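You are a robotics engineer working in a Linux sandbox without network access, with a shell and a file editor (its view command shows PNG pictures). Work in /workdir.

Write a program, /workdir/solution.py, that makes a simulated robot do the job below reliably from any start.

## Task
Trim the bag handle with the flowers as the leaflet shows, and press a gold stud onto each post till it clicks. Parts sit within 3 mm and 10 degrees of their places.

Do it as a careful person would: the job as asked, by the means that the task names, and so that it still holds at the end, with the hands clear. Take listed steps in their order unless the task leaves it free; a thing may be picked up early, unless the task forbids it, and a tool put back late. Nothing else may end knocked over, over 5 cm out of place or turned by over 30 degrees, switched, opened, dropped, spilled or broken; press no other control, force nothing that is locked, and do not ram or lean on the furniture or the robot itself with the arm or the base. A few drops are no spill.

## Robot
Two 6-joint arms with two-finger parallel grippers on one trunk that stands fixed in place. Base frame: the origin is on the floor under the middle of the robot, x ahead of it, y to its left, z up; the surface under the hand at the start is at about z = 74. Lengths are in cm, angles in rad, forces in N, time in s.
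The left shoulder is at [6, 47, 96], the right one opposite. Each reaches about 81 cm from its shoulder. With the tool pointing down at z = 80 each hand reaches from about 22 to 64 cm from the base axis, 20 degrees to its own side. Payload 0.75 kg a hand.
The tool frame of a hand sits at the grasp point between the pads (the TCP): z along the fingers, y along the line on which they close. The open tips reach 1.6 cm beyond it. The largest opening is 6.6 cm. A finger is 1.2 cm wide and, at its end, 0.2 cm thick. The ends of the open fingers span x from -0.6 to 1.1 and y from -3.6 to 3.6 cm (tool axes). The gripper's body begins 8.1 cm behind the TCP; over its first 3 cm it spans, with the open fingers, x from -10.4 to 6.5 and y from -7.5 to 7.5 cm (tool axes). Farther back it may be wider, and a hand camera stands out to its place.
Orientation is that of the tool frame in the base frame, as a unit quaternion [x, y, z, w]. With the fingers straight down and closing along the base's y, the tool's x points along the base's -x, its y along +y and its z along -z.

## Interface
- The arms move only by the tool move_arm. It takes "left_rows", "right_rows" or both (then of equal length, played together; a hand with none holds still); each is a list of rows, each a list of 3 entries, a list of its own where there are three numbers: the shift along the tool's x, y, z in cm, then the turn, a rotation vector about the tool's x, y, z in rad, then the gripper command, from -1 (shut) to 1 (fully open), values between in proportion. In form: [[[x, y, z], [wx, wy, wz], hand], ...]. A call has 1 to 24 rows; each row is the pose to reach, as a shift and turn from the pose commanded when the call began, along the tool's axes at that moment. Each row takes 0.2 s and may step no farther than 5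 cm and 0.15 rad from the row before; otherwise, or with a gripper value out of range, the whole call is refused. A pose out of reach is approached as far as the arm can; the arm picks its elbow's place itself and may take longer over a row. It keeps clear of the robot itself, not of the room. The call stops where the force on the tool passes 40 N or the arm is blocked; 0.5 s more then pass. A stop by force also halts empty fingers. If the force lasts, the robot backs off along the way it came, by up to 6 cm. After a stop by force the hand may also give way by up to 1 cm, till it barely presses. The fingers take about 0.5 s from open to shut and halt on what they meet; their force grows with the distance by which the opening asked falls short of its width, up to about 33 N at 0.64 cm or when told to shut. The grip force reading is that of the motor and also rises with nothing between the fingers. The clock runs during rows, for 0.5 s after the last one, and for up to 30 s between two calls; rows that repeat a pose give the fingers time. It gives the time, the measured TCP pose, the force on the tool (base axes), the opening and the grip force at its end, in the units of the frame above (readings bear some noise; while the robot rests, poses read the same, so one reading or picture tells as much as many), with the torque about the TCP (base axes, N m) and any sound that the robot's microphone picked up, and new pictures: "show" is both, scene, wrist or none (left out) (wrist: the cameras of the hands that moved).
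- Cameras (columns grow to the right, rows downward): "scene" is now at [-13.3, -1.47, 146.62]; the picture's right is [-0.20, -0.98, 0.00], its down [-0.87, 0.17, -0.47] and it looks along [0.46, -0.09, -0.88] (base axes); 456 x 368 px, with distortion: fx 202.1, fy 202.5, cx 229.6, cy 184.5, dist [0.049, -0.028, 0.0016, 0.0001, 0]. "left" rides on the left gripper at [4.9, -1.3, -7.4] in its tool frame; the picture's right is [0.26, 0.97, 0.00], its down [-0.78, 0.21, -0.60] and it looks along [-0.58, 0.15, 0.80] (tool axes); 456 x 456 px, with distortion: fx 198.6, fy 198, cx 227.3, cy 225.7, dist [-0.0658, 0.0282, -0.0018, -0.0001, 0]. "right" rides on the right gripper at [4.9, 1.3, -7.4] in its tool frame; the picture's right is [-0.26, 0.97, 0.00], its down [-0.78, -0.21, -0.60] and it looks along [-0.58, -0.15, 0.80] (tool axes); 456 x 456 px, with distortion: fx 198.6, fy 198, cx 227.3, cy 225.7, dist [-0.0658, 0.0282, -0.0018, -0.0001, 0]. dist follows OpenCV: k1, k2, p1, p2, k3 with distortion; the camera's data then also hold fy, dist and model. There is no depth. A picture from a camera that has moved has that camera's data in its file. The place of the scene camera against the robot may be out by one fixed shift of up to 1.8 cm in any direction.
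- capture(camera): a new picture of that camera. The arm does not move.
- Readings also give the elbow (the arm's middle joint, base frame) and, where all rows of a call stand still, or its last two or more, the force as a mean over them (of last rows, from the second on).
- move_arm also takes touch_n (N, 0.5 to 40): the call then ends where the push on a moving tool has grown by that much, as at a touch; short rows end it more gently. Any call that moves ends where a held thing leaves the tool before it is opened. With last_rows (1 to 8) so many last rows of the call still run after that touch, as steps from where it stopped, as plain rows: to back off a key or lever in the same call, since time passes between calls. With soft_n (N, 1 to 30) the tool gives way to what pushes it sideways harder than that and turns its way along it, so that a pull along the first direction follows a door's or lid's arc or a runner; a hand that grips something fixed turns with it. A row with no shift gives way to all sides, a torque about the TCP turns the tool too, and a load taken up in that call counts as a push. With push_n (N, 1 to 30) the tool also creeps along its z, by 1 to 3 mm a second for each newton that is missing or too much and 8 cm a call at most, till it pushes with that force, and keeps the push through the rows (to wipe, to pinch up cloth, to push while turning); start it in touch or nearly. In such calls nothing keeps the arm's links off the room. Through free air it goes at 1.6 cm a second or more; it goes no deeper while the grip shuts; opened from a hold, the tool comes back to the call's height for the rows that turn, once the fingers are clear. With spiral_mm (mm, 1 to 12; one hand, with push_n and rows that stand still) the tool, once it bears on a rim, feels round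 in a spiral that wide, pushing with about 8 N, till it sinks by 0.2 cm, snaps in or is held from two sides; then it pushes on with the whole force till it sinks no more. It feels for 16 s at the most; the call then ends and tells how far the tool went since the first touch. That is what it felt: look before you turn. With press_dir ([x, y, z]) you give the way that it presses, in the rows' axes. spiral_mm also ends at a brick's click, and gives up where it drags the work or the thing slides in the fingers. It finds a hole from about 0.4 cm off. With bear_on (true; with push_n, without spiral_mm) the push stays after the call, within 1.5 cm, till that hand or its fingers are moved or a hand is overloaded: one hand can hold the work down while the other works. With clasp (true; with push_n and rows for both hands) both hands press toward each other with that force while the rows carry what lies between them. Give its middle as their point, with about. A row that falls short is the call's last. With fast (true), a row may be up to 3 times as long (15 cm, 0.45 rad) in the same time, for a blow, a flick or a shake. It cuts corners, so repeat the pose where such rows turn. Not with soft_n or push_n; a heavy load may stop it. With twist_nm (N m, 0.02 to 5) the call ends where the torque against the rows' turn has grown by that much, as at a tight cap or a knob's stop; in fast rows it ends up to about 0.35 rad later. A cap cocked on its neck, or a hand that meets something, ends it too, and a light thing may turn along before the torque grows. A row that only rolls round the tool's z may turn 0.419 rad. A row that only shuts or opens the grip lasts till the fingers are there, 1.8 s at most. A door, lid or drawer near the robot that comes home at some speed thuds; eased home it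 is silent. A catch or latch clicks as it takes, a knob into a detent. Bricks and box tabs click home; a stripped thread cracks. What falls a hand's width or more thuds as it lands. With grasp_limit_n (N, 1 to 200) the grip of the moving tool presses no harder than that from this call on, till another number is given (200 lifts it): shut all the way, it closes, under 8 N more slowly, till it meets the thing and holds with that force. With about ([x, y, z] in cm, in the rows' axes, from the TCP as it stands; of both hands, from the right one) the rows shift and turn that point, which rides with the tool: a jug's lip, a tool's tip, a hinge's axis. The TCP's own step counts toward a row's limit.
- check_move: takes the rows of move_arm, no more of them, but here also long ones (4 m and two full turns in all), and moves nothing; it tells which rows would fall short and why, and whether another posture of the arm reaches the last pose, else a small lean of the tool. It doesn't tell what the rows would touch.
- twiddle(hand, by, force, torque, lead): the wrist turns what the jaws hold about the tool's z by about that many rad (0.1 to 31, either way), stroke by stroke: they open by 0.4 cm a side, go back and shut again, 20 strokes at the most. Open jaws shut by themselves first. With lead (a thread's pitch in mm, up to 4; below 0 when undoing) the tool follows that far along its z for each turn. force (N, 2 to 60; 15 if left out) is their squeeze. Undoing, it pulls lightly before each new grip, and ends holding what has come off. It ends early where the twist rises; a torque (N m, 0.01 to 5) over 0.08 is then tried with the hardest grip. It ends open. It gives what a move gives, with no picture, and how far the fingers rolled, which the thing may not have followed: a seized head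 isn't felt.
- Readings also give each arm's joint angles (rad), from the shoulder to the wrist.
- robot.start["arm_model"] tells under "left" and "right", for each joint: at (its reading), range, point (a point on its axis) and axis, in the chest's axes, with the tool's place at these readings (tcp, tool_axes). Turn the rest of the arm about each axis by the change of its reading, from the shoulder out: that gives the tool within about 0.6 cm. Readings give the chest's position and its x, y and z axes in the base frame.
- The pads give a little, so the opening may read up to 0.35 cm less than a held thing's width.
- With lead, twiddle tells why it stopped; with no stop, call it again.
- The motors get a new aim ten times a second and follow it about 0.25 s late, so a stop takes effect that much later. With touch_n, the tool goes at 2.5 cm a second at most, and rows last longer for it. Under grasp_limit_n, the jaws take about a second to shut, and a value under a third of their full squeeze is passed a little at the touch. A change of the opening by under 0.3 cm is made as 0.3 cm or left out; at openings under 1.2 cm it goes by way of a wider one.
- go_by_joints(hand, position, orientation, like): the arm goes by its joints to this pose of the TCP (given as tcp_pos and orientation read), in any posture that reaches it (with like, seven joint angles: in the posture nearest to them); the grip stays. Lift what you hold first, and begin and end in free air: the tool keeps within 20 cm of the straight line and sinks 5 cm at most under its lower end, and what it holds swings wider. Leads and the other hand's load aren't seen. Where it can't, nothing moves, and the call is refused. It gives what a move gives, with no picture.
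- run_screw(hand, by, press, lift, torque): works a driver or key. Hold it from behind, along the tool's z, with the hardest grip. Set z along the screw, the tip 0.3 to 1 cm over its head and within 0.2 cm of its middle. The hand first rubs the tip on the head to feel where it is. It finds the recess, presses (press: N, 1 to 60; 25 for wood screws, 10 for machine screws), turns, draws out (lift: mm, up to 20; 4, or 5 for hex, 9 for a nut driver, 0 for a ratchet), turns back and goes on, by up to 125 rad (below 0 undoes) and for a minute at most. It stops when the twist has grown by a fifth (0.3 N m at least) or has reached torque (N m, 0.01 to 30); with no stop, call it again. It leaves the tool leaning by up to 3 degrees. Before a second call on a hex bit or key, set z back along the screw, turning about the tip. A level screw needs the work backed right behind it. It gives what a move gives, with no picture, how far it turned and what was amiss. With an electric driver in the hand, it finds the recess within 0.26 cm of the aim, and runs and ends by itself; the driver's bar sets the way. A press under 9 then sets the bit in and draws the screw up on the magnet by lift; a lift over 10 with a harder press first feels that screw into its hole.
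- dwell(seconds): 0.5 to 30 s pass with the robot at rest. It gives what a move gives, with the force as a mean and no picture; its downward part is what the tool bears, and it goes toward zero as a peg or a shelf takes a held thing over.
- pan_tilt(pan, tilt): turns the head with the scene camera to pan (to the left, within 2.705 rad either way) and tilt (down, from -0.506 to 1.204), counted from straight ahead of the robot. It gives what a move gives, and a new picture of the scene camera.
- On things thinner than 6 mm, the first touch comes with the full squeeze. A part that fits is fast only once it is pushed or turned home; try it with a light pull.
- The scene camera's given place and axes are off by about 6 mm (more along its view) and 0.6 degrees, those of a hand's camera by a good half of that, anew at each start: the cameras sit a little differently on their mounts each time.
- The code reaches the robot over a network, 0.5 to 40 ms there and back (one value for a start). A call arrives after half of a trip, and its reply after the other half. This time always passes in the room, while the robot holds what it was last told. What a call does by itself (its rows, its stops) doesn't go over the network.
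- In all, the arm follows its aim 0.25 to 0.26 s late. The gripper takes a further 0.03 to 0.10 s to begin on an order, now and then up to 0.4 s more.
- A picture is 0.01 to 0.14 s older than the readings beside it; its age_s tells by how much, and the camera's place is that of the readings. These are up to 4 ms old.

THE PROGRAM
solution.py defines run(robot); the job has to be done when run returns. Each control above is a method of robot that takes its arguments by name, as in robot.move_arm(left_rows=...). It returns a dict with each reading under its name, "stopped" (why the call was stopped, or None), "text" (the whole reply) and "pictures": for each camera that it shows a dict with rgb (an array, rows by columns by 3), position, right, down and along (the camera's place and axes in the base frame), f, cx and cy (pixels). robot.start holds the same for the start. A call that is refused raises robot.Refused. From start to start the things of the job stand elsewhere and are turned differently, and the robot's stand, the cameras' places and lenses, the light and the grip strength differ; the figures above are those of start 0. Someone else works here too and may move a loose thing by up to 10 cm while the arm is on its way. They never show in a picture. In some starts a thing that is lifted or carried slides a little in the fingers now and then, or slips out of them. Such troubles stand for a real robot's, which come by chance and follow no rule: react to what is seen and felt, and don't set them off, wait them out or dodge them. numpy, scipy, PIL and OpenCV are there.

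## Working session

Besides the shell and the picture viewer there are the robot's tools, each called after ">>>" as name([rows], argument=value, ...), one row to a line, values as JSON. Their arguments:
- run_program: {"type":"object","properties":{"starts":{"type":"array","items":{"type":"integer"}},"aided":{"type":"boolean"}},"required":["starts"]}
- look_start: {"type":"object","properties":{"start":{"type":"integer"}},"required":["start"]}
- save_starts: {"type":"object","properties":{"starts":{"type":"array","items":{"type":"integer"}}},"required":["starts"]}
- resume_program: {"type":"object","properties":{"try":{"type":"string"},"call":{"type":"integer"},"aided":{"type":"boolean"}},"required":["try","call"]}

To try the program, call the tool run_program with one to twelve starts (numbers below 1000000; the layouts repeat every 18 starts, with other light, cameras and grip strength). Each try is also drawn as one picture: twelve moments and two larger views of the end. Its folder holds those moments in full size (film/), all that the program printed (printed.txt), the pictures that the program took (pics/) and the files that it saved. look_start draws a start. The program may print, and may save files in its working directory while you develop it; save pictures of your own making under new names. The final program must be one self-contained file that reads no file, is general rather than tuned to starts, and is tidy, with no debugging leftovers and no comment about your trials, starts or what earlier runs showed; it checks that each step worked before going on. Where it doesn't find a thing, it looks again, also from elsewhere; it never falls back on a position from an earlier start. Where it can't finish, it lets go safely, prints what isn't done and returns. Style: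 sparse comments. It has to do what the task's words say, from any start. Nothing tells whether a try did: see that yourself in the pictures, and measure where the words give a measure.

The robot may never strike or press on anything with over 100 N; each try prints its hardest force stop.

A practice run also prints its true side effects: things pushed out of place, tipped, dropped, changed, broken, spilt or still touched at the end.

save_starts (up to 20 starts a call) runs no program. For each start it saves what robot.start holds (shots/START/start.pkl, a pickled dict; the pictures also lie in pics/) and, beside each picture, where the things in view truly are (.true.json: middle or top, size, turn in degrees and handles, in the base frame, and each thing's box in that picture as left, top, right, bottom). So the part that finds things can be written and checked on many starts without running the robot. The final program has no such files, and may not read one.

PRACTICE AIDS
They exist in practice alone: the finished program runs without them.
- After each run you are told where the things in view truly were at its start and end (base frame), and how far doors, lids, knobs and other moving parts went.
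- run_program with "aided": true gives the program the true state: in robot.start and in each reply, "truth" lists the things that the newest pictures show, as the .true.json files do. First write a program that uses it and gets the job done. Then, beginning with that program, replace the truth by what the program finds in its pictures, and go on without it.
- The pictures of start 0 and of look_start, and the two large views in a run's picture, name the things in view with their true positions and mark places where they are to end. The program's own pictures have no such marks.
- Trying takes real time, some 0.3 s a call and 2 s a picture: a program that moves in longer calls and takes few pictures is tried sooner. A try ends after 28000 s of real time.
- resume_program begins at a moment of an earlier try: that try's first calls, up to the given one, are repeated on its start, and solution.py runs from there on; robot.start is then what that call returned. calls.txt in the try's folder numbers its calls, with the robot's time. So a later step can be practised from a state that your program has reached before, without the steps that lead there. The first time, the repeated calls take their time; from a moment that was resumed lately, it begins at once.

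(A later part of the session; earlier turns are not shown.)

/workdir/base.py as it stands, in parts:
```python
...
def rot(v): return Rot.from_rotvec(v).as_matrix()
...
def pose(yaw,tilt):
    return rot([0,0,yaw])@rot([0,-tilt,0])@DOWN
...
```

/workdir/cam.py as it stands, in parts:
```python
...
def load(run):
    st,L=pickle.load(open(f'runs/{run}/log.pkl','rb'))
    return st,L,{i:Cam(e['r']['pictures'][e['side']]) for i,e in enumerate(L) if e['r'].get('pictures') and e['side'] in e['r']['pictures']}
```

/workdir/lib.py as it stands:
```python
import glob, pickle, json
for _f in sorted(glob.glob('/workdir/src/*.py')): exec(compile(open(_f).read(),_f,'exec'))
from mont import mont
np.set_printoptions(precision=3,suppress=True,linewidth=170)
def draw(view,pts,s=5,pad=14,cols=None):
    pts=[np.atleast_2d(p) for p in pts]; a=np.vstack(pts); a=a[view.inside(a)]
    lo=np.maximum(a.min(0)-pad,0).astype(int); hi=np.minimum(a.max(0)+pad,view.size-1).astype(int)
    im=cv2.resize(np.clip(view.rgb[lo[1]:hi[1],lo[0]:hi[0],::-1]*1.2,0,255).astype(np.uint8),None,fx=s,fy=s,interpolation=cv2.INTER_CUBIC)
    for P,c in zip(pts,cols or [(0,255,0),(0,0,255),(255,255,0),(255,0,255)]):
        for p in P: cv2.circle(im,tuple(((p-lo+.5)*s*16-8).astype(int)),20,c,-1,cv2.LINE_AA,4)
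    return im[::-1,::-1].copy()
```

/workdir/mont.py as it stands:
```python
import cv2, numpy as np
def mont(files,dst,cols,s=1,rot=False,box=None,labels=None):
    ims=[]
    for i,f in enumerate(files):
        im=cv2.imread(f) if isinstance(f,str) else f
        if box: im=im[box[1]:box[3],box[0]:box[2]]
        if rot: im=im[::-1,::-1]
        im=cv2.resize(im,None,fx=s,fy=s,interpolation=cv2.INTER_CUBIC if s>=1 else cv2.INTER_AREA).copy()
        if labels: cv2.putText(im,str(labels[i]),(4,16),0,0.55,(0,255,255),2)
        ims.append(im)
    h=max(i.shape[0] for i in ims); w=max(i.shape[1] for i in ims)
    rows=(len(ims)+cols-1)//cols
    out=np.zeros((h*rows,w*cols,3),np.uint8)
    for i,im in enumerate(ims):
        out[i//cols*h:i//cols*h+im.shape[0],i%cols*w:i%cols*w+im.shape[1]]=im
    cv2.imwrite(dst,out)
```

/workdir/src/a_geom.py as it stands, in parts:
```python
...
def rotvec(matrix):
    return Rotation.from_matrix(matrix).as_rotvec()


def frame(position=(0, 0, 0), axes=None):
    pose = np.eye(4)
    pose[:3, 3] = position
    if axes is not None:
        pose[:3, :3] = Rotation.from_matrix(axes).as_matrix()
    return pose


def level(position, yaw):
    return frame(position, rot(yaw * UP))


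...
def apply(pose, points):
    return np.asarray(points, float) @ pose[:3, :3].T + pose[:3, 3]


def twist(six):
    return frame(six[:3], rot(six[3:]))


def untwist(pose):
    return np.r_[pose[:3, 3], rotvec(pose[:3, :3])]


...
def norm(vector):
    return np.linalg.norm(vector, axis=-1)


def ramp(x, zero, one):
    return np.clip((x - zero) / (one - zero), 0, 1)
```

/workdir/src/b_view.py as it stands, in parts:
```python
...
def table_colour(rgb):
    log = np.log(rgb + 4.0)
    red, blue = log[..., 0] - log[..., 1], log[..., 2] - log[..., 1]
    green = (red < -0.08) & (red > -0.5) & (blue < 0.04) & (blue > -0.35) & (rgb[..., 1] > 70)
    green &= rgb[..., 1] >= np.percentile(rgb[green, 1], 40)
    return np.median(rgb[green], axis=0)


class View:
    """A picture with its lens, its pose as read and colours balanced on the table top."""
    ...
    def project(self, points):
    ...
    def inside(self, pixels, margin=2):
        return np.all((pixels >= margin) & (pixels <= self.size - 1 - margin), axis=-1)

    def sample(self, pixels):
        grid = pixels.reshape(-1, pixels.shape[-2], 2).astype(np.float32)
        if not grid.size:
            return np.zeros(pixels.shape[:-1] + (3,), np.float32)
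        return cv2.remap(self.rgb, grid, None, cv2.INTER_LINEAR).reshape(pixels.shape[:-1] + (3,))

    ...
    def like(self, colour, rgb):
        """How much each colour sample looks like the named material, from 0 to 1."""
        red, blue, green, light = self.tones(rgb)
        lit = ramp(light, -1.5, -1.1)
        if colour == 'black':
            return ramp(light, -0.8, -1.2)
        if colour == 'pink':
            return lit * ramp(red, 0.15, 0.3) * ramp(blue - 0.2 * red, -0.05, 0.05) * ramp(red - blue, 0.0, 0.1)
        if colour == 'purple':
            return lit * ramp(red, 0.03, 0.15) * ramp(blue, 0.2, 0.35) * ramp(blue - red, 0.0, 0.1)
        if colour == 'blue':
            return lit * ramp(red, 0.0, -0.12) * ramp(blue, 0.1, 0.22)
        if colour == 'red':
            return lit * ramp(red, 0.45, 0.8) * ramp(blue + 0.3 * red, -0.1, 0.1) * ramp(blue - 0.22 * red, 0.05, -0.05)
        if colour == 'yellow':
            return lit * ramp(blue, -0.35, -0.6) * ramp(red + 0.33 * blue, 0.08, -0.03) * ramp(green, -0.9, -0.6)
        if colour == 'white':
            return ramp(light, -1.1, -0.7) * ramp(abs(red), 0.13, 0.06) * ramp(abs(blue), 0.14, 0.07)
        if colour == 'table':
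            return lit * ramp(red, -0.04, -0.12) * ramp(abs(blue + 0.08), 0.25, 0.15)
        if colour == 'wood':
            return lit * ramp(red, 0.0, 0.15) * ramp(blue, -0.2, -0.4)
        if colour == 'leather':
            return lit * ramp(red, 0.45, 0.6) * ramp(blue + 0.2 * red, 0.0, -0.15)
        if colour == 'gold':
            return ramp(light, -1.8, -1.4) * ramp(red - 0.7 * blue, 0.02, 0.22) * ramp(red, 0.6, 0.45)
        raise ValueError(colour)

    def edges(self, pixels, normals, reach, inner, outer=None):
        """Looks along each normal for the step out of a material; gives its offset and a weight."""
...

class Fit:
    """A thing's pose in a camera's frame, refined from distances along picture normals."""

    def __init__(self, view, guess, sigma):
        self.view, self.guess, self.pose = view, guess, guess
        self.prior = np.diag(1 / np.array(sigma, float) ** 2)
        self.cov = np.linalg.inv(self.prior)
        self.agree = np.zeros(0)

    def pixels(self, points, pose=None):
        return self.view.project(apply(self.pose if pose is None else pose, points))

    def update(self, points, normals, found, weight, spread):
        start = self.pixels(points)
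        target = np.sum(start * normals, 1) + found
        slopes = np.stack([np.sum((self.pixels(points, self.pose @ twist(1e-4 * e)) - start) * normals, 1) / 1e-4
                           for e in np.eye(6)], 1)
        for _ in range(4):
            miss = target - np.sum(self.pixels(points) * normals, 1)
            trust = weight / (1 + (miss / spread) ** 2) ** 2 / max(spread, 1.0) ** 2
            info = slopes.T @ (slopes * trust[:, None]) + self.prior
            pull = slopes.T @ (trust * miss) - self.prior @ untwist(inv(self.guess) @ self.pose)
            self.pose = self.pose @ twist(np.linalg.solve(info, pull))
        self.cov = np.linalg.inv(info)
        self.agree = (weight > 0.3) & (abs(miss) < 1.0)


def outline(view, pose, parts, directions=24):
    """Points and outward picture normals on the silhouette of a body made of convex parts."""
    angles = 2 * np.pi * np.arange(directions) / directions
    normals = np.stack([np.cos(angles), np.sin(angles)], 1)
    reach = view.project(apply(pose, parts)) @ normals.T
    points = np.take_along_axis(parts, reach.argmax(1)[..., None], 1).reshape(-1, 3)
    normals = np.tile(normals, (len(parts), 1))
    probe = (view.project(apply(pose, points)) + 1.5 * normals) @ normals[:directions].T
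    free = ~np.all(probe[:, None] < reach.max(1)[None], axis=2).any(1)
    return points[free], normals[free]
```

View /workdir/v/a.png

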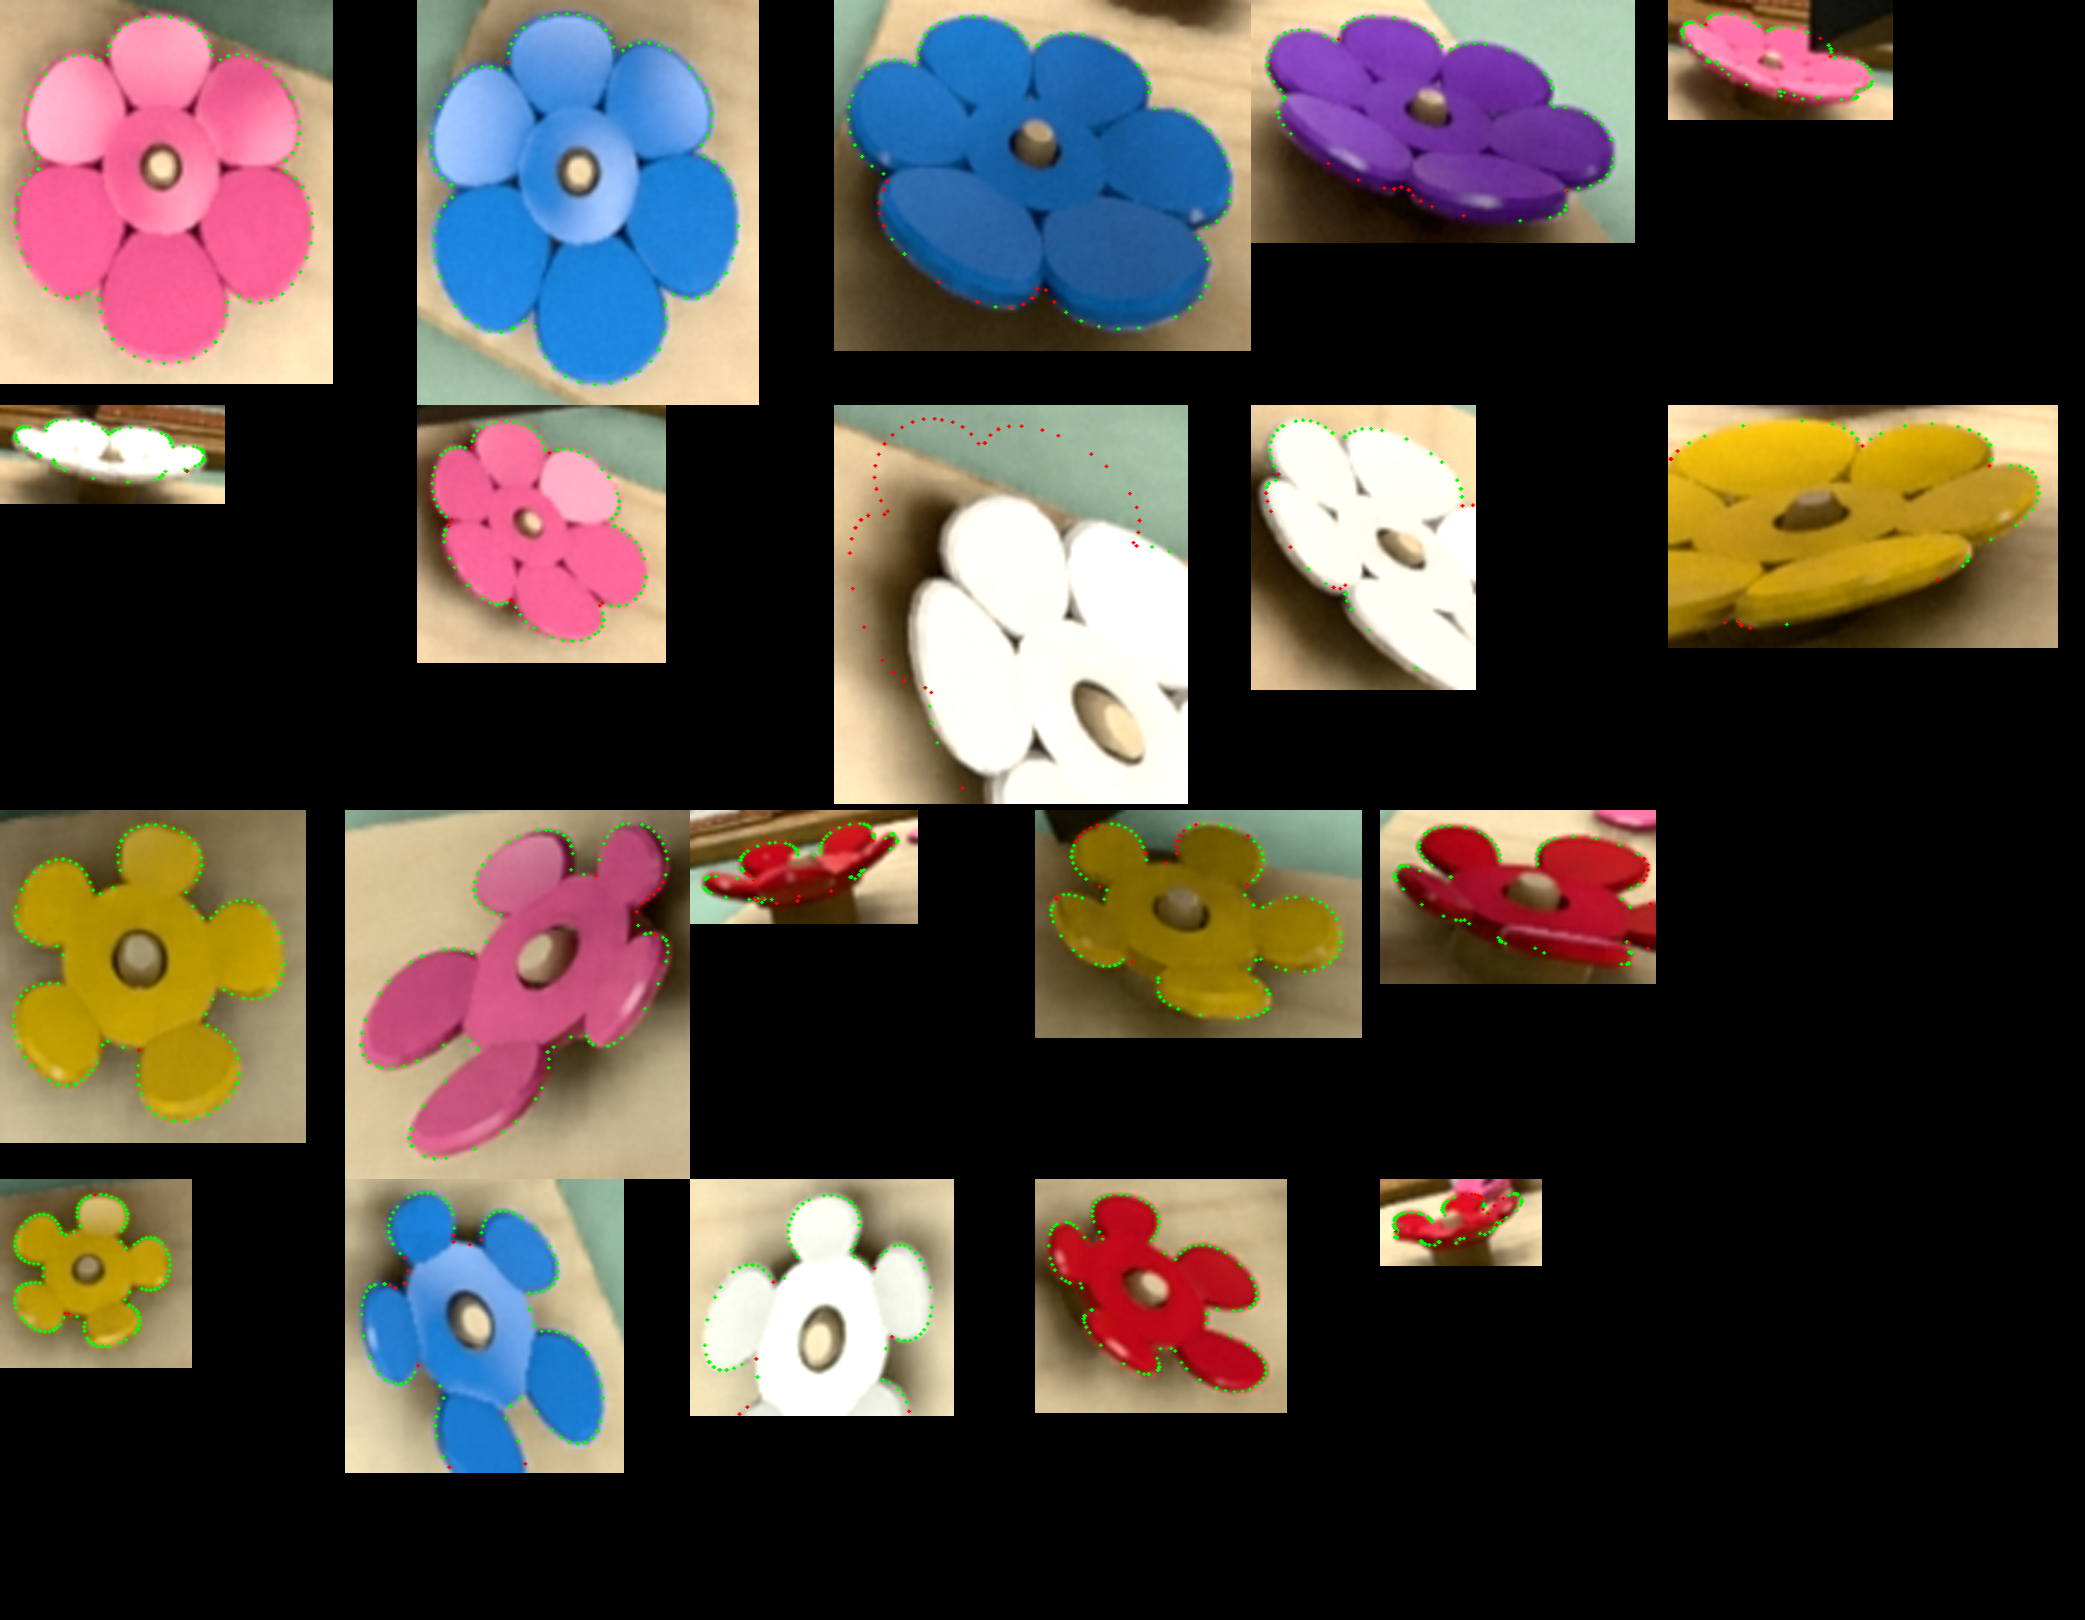

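```bash
cd /workdir; python3 - <<'E'
s=open('src/b_view.py').read()
a=s.index('class Fit:'); b=s.index('def outline(')
s=s[:a]+s[b:]
s=s.replace("""        if colour == 'gold':""","""        if colour == 'brass':
            return lit * ramp(red, 0.62, 0.45) * ramp(blue, -0.3, -0.5)
        if colour == 'gold':""")
open('src/b_view.py','w').write(s)
E
cat > src/c_model.py <<'E'


# ---------------------------------------------------------------- shapes

def ring(radius, height, count=24):
    turn = np.linspace(0, 2 * np.pi, count, endpoint=False)
    return np.stack([radius * np.cos(turn), radius * np.sin(turn), 0 * turn + height], 1)


def flower_shape(petals, middle, length, width, egg, slope, height, thick, cup, hub):
    x, y, _ = ring(1, 0, 32).T
    rim = np.stack([length * x, width * y * (1 + egg * x), cup * y * y], 1)
    petal = np.vstack([rim + thick / 2 * UP, rim - thick / 2 * UP]) @ rot([0, -slope, 0]).T + (middle, 0, height)
    parts = [petal @ rot(2 * np.pi * k / petals * UP).T for k in range(petals)]
    return np.array(parts + [np.vstack([ring(hub, 0, 32), ring(hub, 0.25, 32)])])


# Things have their origin in the middle of their foot; a flower's x runs along a petal.
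PETALS = {'large': 6, 'small': 5}
SHAPES = {
    'large': flower_shape(6, 1.667, 0.85, 0.927, 0.18, 0.298, 0.40, 0.153, 0.0, 0.95),
    'small': flower_shape(5, 1.26, 0.512, 0.565, 0.15, 0.438, 0.32, 0.125, 0.0, 0.95),
    'stud': np.vstack([ring(0.75, 0)] + [ring(0.75 * np.cos(a), 0.95 + 0.45 * np.sin(a))
                                         for a in np.linspace(0, 1.5, 7)])[None],
}

# The handle's origin is the foot of the middle post; its x runs from the ring to the red tab.
POST_PITCH, POST_HEIGHT = 5.6, 1.5
STITCH_ROW, STITCH_PITCH, STITCH_MIDDLE, STITCH_HALF = 1.42, 0.52, 0.0, 26
JIG_ENDS, JIG_SIDE, JIG_TOP, JIG_FOOT = (-20.3, 19.3), 3.7, -0.4, -1.3
SLEEVE = np.vstack([ring(0.27, 0.15), ring(0.27, 0.7)])[None]


def post_pose(index):
    return frame(((index - 2) * POST_PITCH, 0, 0))


# ---------------------------------------------------------------- fitting shapes to a picture

class Piece:
    """Something that is seen as part of a fit, with some play about its expected pose."""

    def __init__(self, measure, guess=None, play=(1e-4,) * 6):
        self.measure = measure
        self.pose = self.guess = np.eye(4) if guess is None else guess
        self.play = np.array(play, float)
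        self.hits = self.share = 0


class Fit:
    """The pose of a group of pieces in a camera's frame, from distances along picture normals."""

    def __init__(self, view, guess, sigma, pieces, reaches, hidden=None):
        self.view, self.guess, self.pose, self.pieces = view, guess, guess, pieces
        self.prior = 1 / np.concatenate([sigma] + [p.play for p in pieces]) ** 2
        for reach in reaches:
            self.refine(reach, hidden)

    def pixels(self, pose, points):
        return self.view.project(apply(pose, points))

    def refine(self, reach, hidden):
        data, slopes = [], []
        nudges = [twist(1e-4 * e) for e in np.eye(6)]
        for k, piece in enumerate(self.pieces):
            whole = self.pose @ piece.pose
            points, normals, found, weight = piece.measure(self.view, whole, reach)
            start = self.pixels(whole, points)
            seen = self.view.inside(start) & (True if hidden is None else ~hidden(start))
            moved = [self.pose @ n @ piece.pose for n in nudges] + [whole @ n for n in nudges]
            block = np.stack([np.sum((self.pixels(m, points) - start) * normals, 1) / 1e-4 for m in moved], 1)
            slope = np.zeros((len(points), len(self.prior)))
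            slope[:, :6], slope[:, 6 * k + 6:6 * k + 12] = block[:, :6], block[:, 6:]
            slopes.append(slope)
            data.append((points, normals, np.sum(start * normals, 1) + found, weight * seen))
        slopes, weights = np.vstack(slopes), np.concatenate([d[3] for d in data])
        spread = max(reach / 2.5, 0.6)
        for _ in range(4):
            misses = [target - np.sum(self.pixels(self.pose @ p.pose, points) * normals, 1)
                      for p, (points, normals, target, _) in zip(self.pieces, data)]
            miss = np.concatenate(misses)
            trust = weights / (1 + (miss / spread) ** 2) ** 2 / max(spread, 1.0) ** 2
            away = np.concatenate([untwist(inv(b.guess) @ b.pose) for b in [self] + self.pieces])
            info = slopes.T @ (slopes * trust[:, None]) + np.diag(self.prior)
            step = np.linalg.solve(info, slopes.T @ (trust * miss) - self.prior * away).reshape(-1, 6)
            for body, six in zip([self] + self.pieces, step):
                body.pose = body.pose @ twist(six)
        self.sigma = np.sqrt(np.diag(np.linalg.inv(info))[:6])
        for piece, left, d in zip(self.pieces, misses, data):
            piece.hits = int(np.sum((d[3] > 0.25) & (abs(left) < 1.0)))
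            piece.share = piece.hits / max(len(left), 1)


def silhouette(parts, inner, outer=None, directions=24):
    def measure(view, pose, reach):
        points, normals = outline(view, pose, parts, directions)
        return (points, normals) + view.edges(view.project(apply(pose, points)), normals, reach, inner, outer)
    return measure


def crosswise(view, pose, points, along):
    """Unit picture normals of lines that run through the points."""
    tangent = view.project(apply(pose, points + 0.01 * along)) - view.project(apply(pose, points))
    return np.stack([tangent[:, 1], -tangent[:, 0]], 1) / (norm(tangent)[:, None] + 1e-9)


def jig_edges(view, pose, reach):
    eye = inv(pose)[:3, 3]
    corners = np.array([(JIG_ENDS[i], s * JIG_SIDE, 0) for i, s in ((0, -1), (1, -1), (1, 1), (0, 1))])
    points, normals = [], []
    for a, b in zip(corners, np.roll(corners, -1, 0)):
        along = (b - a) / norm(b - a)
        out = np.cross(along, UP)
        line = a + np.arange(0.5, norm(b - a), 0.7)[:, None] * along
        line += UP * (JIG_FOOT if (eye - a) @ out > 0 else JIG_TOP)
        normal = crosswise(view, pose, line, along)
        inward = view.project(apply(pose, line * (0.99, 0.95, 1) + 0.1 * UP * (line[0, 2] < JIG_TOP))) - view.project(apply(pose, line))
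        points.append(line)
        normals.append(normal * -np.sign(np.sum(inward * normal, 1))[:, None])
    points, normals = np.vstack(points), np.vstack(normals)
    found, weight = view.edges(view.project(apply(pose, points)), normals, reach, 'wood', 'table')
    return points, normals, found, 0.3 * weight * (apply(pose, points)[:, 2] > 1)


def stitches(view, pose, reach):
    """The two rows of white stitches: their offset across the strap and, close to the fit, along it."""
    x_axis, y_axis = np.eye(3)[:2]
    centres = np.array([(STITCH_MIDDLE + k * STITCH_PITCH, side * STITCH_ROW, 0)
                        for side in (-1, 1) for k in range(-STITCH_HALF, STITCH_HALF + 1)])
    centres = centres[(apply(pose, centres)[:, 2] > 1) & view.inside(view.project(apply(pose, centres)), 8)]
    start = view.project(apply(pose, centres))
    across, along = crosswise(view, pose, centres, x_axis), crosswise(view, pose, centres, y_axis)
    inward = view.project(apply(pose, centres * (1, 0.9, 1))) - start
    scale = np.sum(inward * across, 1) / (0.1 * STITCH_ROW)
    across, scale = across * np.sign(scale)[:, None], abs(scale) + 1e-6
    inward = inward / (0.1 * STITCH_ROW * scale[:, None])
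    period = (view.project(apply(pose, centres + 0.01 * x_axis)) - start) * (STITCH_PITCH / 0.01)

    wing = np.clip(np.round(0.2 * scale / 0.5), 4, 10).astype(int)
    count = int(2 * min(reach, 8))
    offsets = 0.5 * np.arange(-count - 14, count + 15)
    phase = np.arange(-8, 8) / 8 + 1 / 16
    taper = np.cos(np.pi * phase / 2) ** 2
    rgb = view.sample((start[:, None, None] + offsets[:, None, None] * inward[:, None, None]
                       + phase[:, None] * period[:, None, None]).reshape(len(centres), len(offsets) * 16, 2))
    rgb = rgb.reshape(len(centres), len(offsets), 16, 3)
    pale = rgb[..., 2] + 0.5 * rgb[..., 1]
    profile = pale @ taper / taper.sum()
    leather = view.like('leather', rgb) @ taper / taper.sum()
    rows, at = np.arange(len(centres))[:, None], np.arange(14, len(offsets) - 14)
    inner, outer = at + wing[:, None], at - wing[:, None]
    ridge = (profile[:, at] - np.maximum(profile[rows, inner], profile[rows, outer])) / (profile[rows, inner] + 20)
    ridge *= ramp(leather[rows, inner + 2], 0.6, 0.9)
    best = at[np.argmax(ridge, axis=1)][:, None]
    weight = ramp(ridge.max(1, initial=0), 0.1, 0.4)
    near = best + np.arange(-3, 4)
    mass = np.maximum(profile[rows, near] - np.maximum(profile[rows, near[:, :1]], profile[rows, near[:, -1:]]), 0) + 1e-6
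    shift = np.sum(mass * offsets[near], 1) / mass.sum(1)

    line = pale[rows, near[:, 2:5]].mean(1)
    wave = (line - (line @ taper / taper.sum())[:, None]) @ (taper * np.exp(2j * np.pi * phase)) / taper.sum()
    slide = np.angle(wave) / (2 * np.pi) * np.sum(period * along, 1) + shift * np.sum(inward * along, 1) * 0
    crisp = ramp(abs(wave) / (line.mean(1) + 20), 0.04, 0.12) * ramp(norm(period), 3, 5) * (reach < 3)
    return (np.vstack([centres, centres]), np.vstack([across, along]), np.r_[shift, slide],
            2 * np.r_[weight, weight * crisp])
E
sed -i 's/ + shift \* np.sum(inward \* along, 1) \* 0//' src/c_model.py
cat > cal2.py <<'E'
from lib import *
import lib
from scipy.optimize import least_squares
st,L=pickle.load(open('runs/006_start8/log.pkl','rb'))
tab={s:table_colour(st['pictures'][s]['rgb']) for s in ['left','right']}
V=lambda i:View(L[i]['r']['pictures'][L[i]['side']],tab[L[i]['side']])
L3=pickle.load(open('runs/003_start8/log.pkl','rb'))
V3=lambda i,s:View(L3[i]['pictures'][s],tab[s])
views=[V3(3,'left'),V3(4,'left'),V3(7,'left'),V3(8,'left'),V3(22,'right'),V(2),V(7),V(10),V(13),V(19),V(22),V(60),V(63),V(66),V(69),V(72)]
ims=[];F=[]
for v in views:
    P=[Piece(stitches),Piece(jig_edges,play=[.3,.1,.02,.001,.001,.005])]+[Piece(silhouette(SLEEVE,'brass','leather',12),post_pose(k)) for k in range(5)]
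    G=inv(v.pose)@level([49.5,1.4,75.3],-np.pi/2)
    f=Fit(v,G,[1.5,1.5,1.5,.07,.07,.07],P,[40,30,20,12,8,8,5,3,2,2,2]); F.append(f)
    W=v.pose@f.pose
    print(W[:3,3]-[49.5,1.4,75.3],np.degrees(rotvec(W[:3,:3]@rot(np.pi/2*UP))),[p.hits for p in P],f.sigma[:3],untwist(P[1].pose)[:2])
    g=[];b=[]
    for p in P:
        X,N,d,w=p.measure(v,f.pose@p.pose,2); u=f.pixels(f.pose@p.pose,X); g.append(u[w>.2]); b.append(u[w<=.2])
    im=np.clip(v.rgb[...,::-1]*1.2,0,255).astype(np.uint8).copy()
    for pts,c in ((b,(0,0,255)),(g,(0,255,0))):
        for q in np.vstack(pts): cv2.circle(im,tuple((q*16).astype(int)),12,c,-1,cv2.LINE_AA,4)
    ims.append(im[:270][::-1,::-1])
mont(ims,'v/a.png',4,1)
E
python3 cal2.py
```

```text
[ 0.818 -0.471  0.124] [2.325 2.504 1.277] [95, 63, 5, 5, 8, 0, 0] [0.017 0.014 0.045] [0.192 0.156]
[ 0.599 -0.445  0.476] [-0.446  2.424  1.036] [126, 46, 5, 9, 9, 8, 0] [0.017 0.011 0.035] [0.001 0.041]
[ 0.567 -0.177  0.092] [1.015 1.664 0.902] [97, 55, 5, 7, 2, 0, 0] [0.018 0.018 0.043] [ 0.088 -0.012]
[ 0.479 -0.224 -0.007] [1.274 1.277 0.934] [83, 52, 3, 2, 3, 0, 0] [0.018 0.017 0.036] [ 0.14  -0.017]
[-0.343  0.616 -0.594] [-1.644  5.367  2.779] [83, 54, 0, 0, 7, 3, 9] [0.017 0.015 0.028] [0.    0.101]
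[-0.062  0.495 -0.684] [-2.179  5.214  2.62 ] [92, 42, 0, 0, 5, 7, 3] [0.014 0.01  0.023] [0.    0.149]
[ 0.004  0.902 -1.434] [-2.782 -1.832  2.518] [48, 31, 0, 0, 0, 0, 5] [0.017 0.053 0.065] [ 0.    -0.197]
[-0.276  1.016 -0.794] [-2.135  0.369  2.865] [53, 35, 0, 0, 1, 2, 5] [0.014 0.035 0.028] [-0.    -0.019]
[ 0.597  0.984 -0.546] [-2.928 -0.805  1.968] [49, 26, 0, 3, 4, 3, 1] [0.024 0.024 0.016] [-0.014 -0.043]
[-1.18   1.072 -0.755] [-1.131  3.049  2.994] [30, 68, 0, 0, 2, 4, 9] [0.098 0.05  0.058] [-0.014  0.06 ]
[-0.475  0.998 -1.144] [-2.378  1.788  2.63 ] [39, 34, 0, 0, 0, 4, 2] [0.064 0.062 0.102] [-0.    -0.038]
[-0.444 -0.536  0.479] [-0.233  0.422 -0.412] [47, 26, 0, 7, 6, 0, 0] [0.063 0.031 0.034] [-0.192  0.016]
[-0.257 -0.69  -0.248] [ 0.75  -1.413  0.308] [125, 43, 2, 4, 7, 8, 8] [0.04  0.011 0.038] [ 0.034 -0.015]
[ 0.599 -0.729 -0.624] [ 2.622 -1.692  0.886] [50, 33, 0, 0, 0, 0, 0] [0.04  0.042 0.058] [-0.578 -0.045]
[-0.694 -0.595  0.441] [-0.269  0.796 -0.593] [94, 32, 6, 3, 1, 4, 7] [0.01  0.014 0.015] [0.015 0.023]
[-0.366 -0.456  0.471] [0.317 1.933 0.199] [68, 61, 2, 4, 4, 0, 0] [0.014 0.033 0.041] [-0.     0.086]
```

View /workdir/v/a.png

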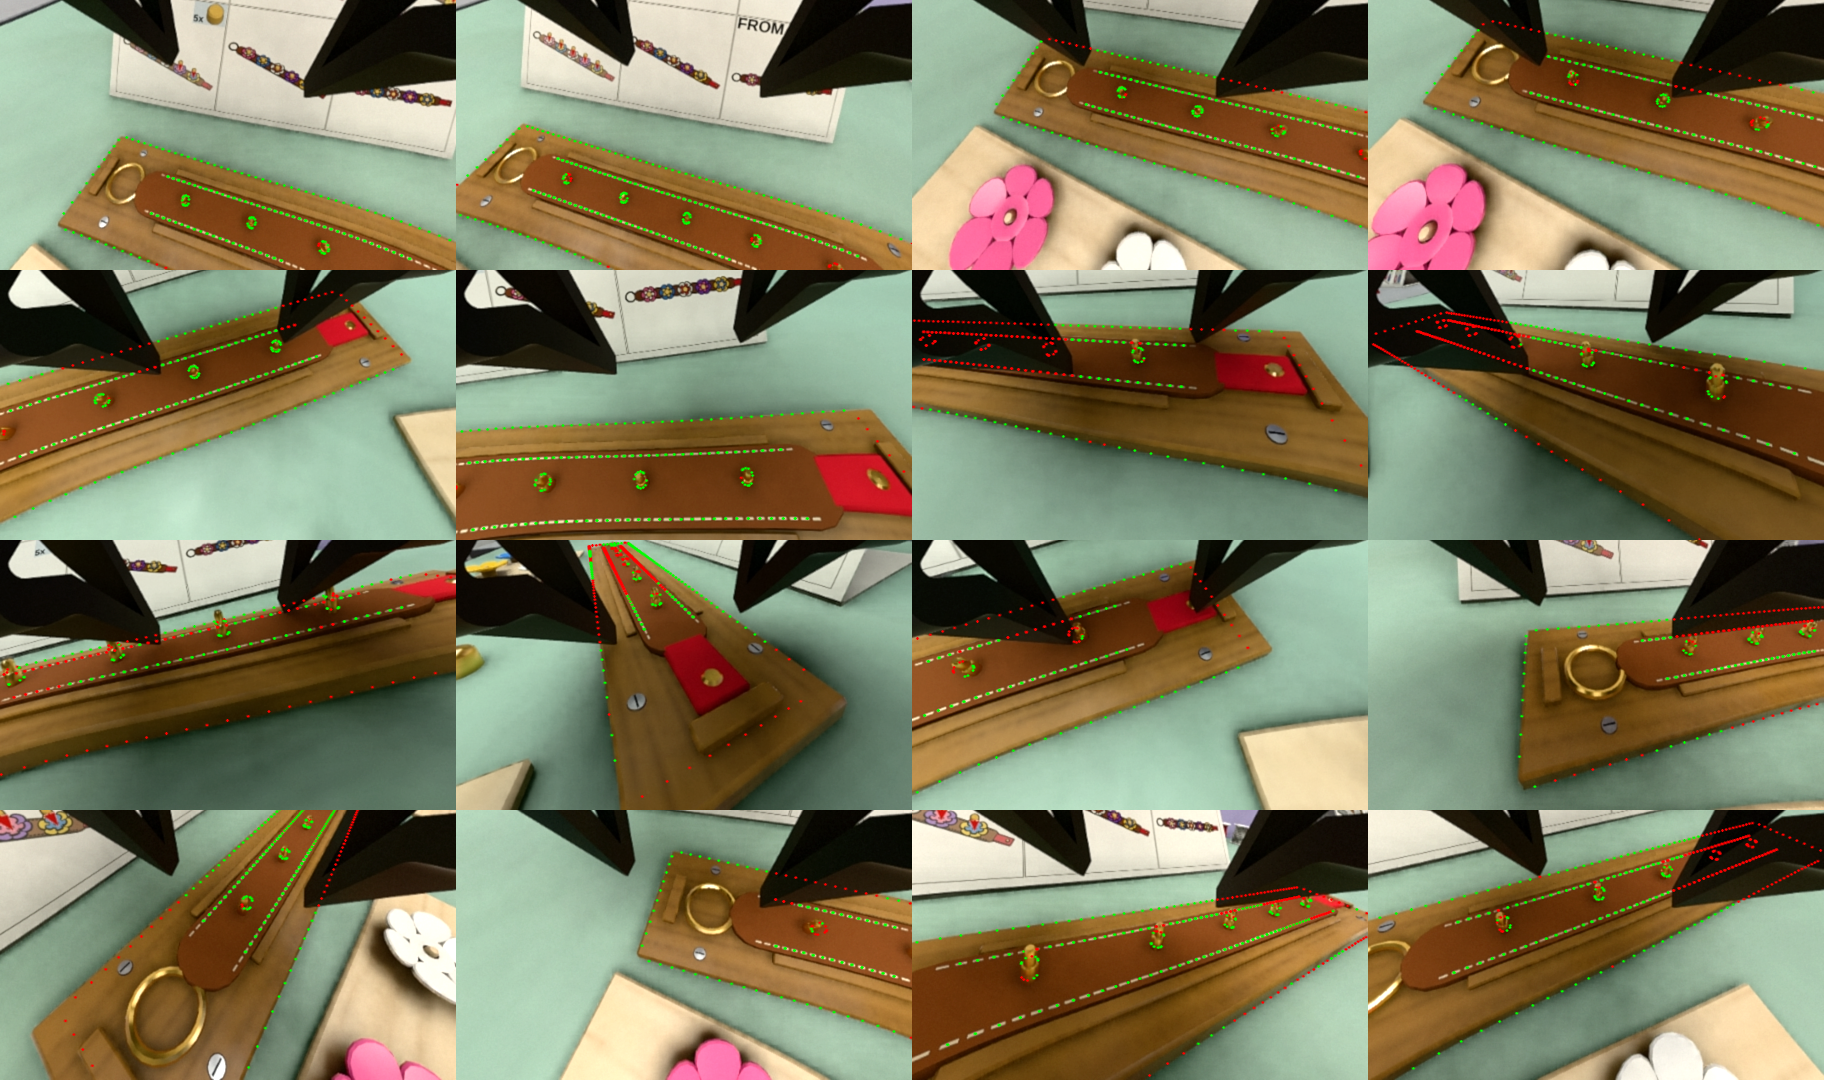

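```bash
cd /workdir; sed -i 's/(-20.3, 19.3), 3.7/(-20.3, 20.3), 3.7/' src/c_model.py; python3 - <<'E'
s=open('cal2.py').read()
s=s[:s.index('ims=[];F=[]')]+'''
def rect(v,T,z,x0,x1,h,ppc):
    u,w=np.meshgrid(np.arange(x0,x1,1/ppc),np.arange(h,-h,-1/ppc))
    return v.sample(v.project(apply(T,np.stack([u,w,0*u+z],-1))))
F=[]
for v in views:
    P=[Piece(stitches),Piece(jig_edges,play=[.3,.1,.02,.001,.001,.005])]+[Piece(silhouette(SLEEVE,'brass','leather',12),post_pose(k),[.1,.02,.02,1e-4,1e-4,1e-4]) for k in range(5)]
    G=inv(v.pose)@level([49.5,1.4,75.3],-np.pi/2)
    f=Fit(v,G,[1.5,1.5,1.5,.07,.07,.07],P,[40,30,20,12,8,8,5,3,2,2,2]); F.append(f)
ims=[]
for k in [1,2,4,5,12,14,15]:
    v,f=views[k],F[k]
    im=np.clip(rect(v,f.pose,0,-16,16,1.9,60)[...,::-1]*1.3,0,255).astype(np.uint8).copy()
    for x in range(-15,16): cv2.line(im,((x+16)*60,0),((x+16)*60,8),(255,255,0)); cv2.putText(im,str(x),((x+16)*60-6,20),0,.4,(255,255,0))
    eye=inv(f.pose)[:3,3]
    for j in range(5):
        for z,r in ((0,.27),(.75,.27),(1.5,.15)):
            X=apply(post_pose(j),ring(r,z,10)); X=eye+(X-eye)*(eye[2]/(eye[2]-z))
            for p in X: cv2.circle(im,(int((p[0]+16)*60),int((1.9-p[1])*60)),1,(0,255,0))
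    ims.append(im)
mont(ims,'v/a.png',1)
'''
open('cal3.py','w').write(s)
E
python3 cal3.py
```

```text
(no output)
```

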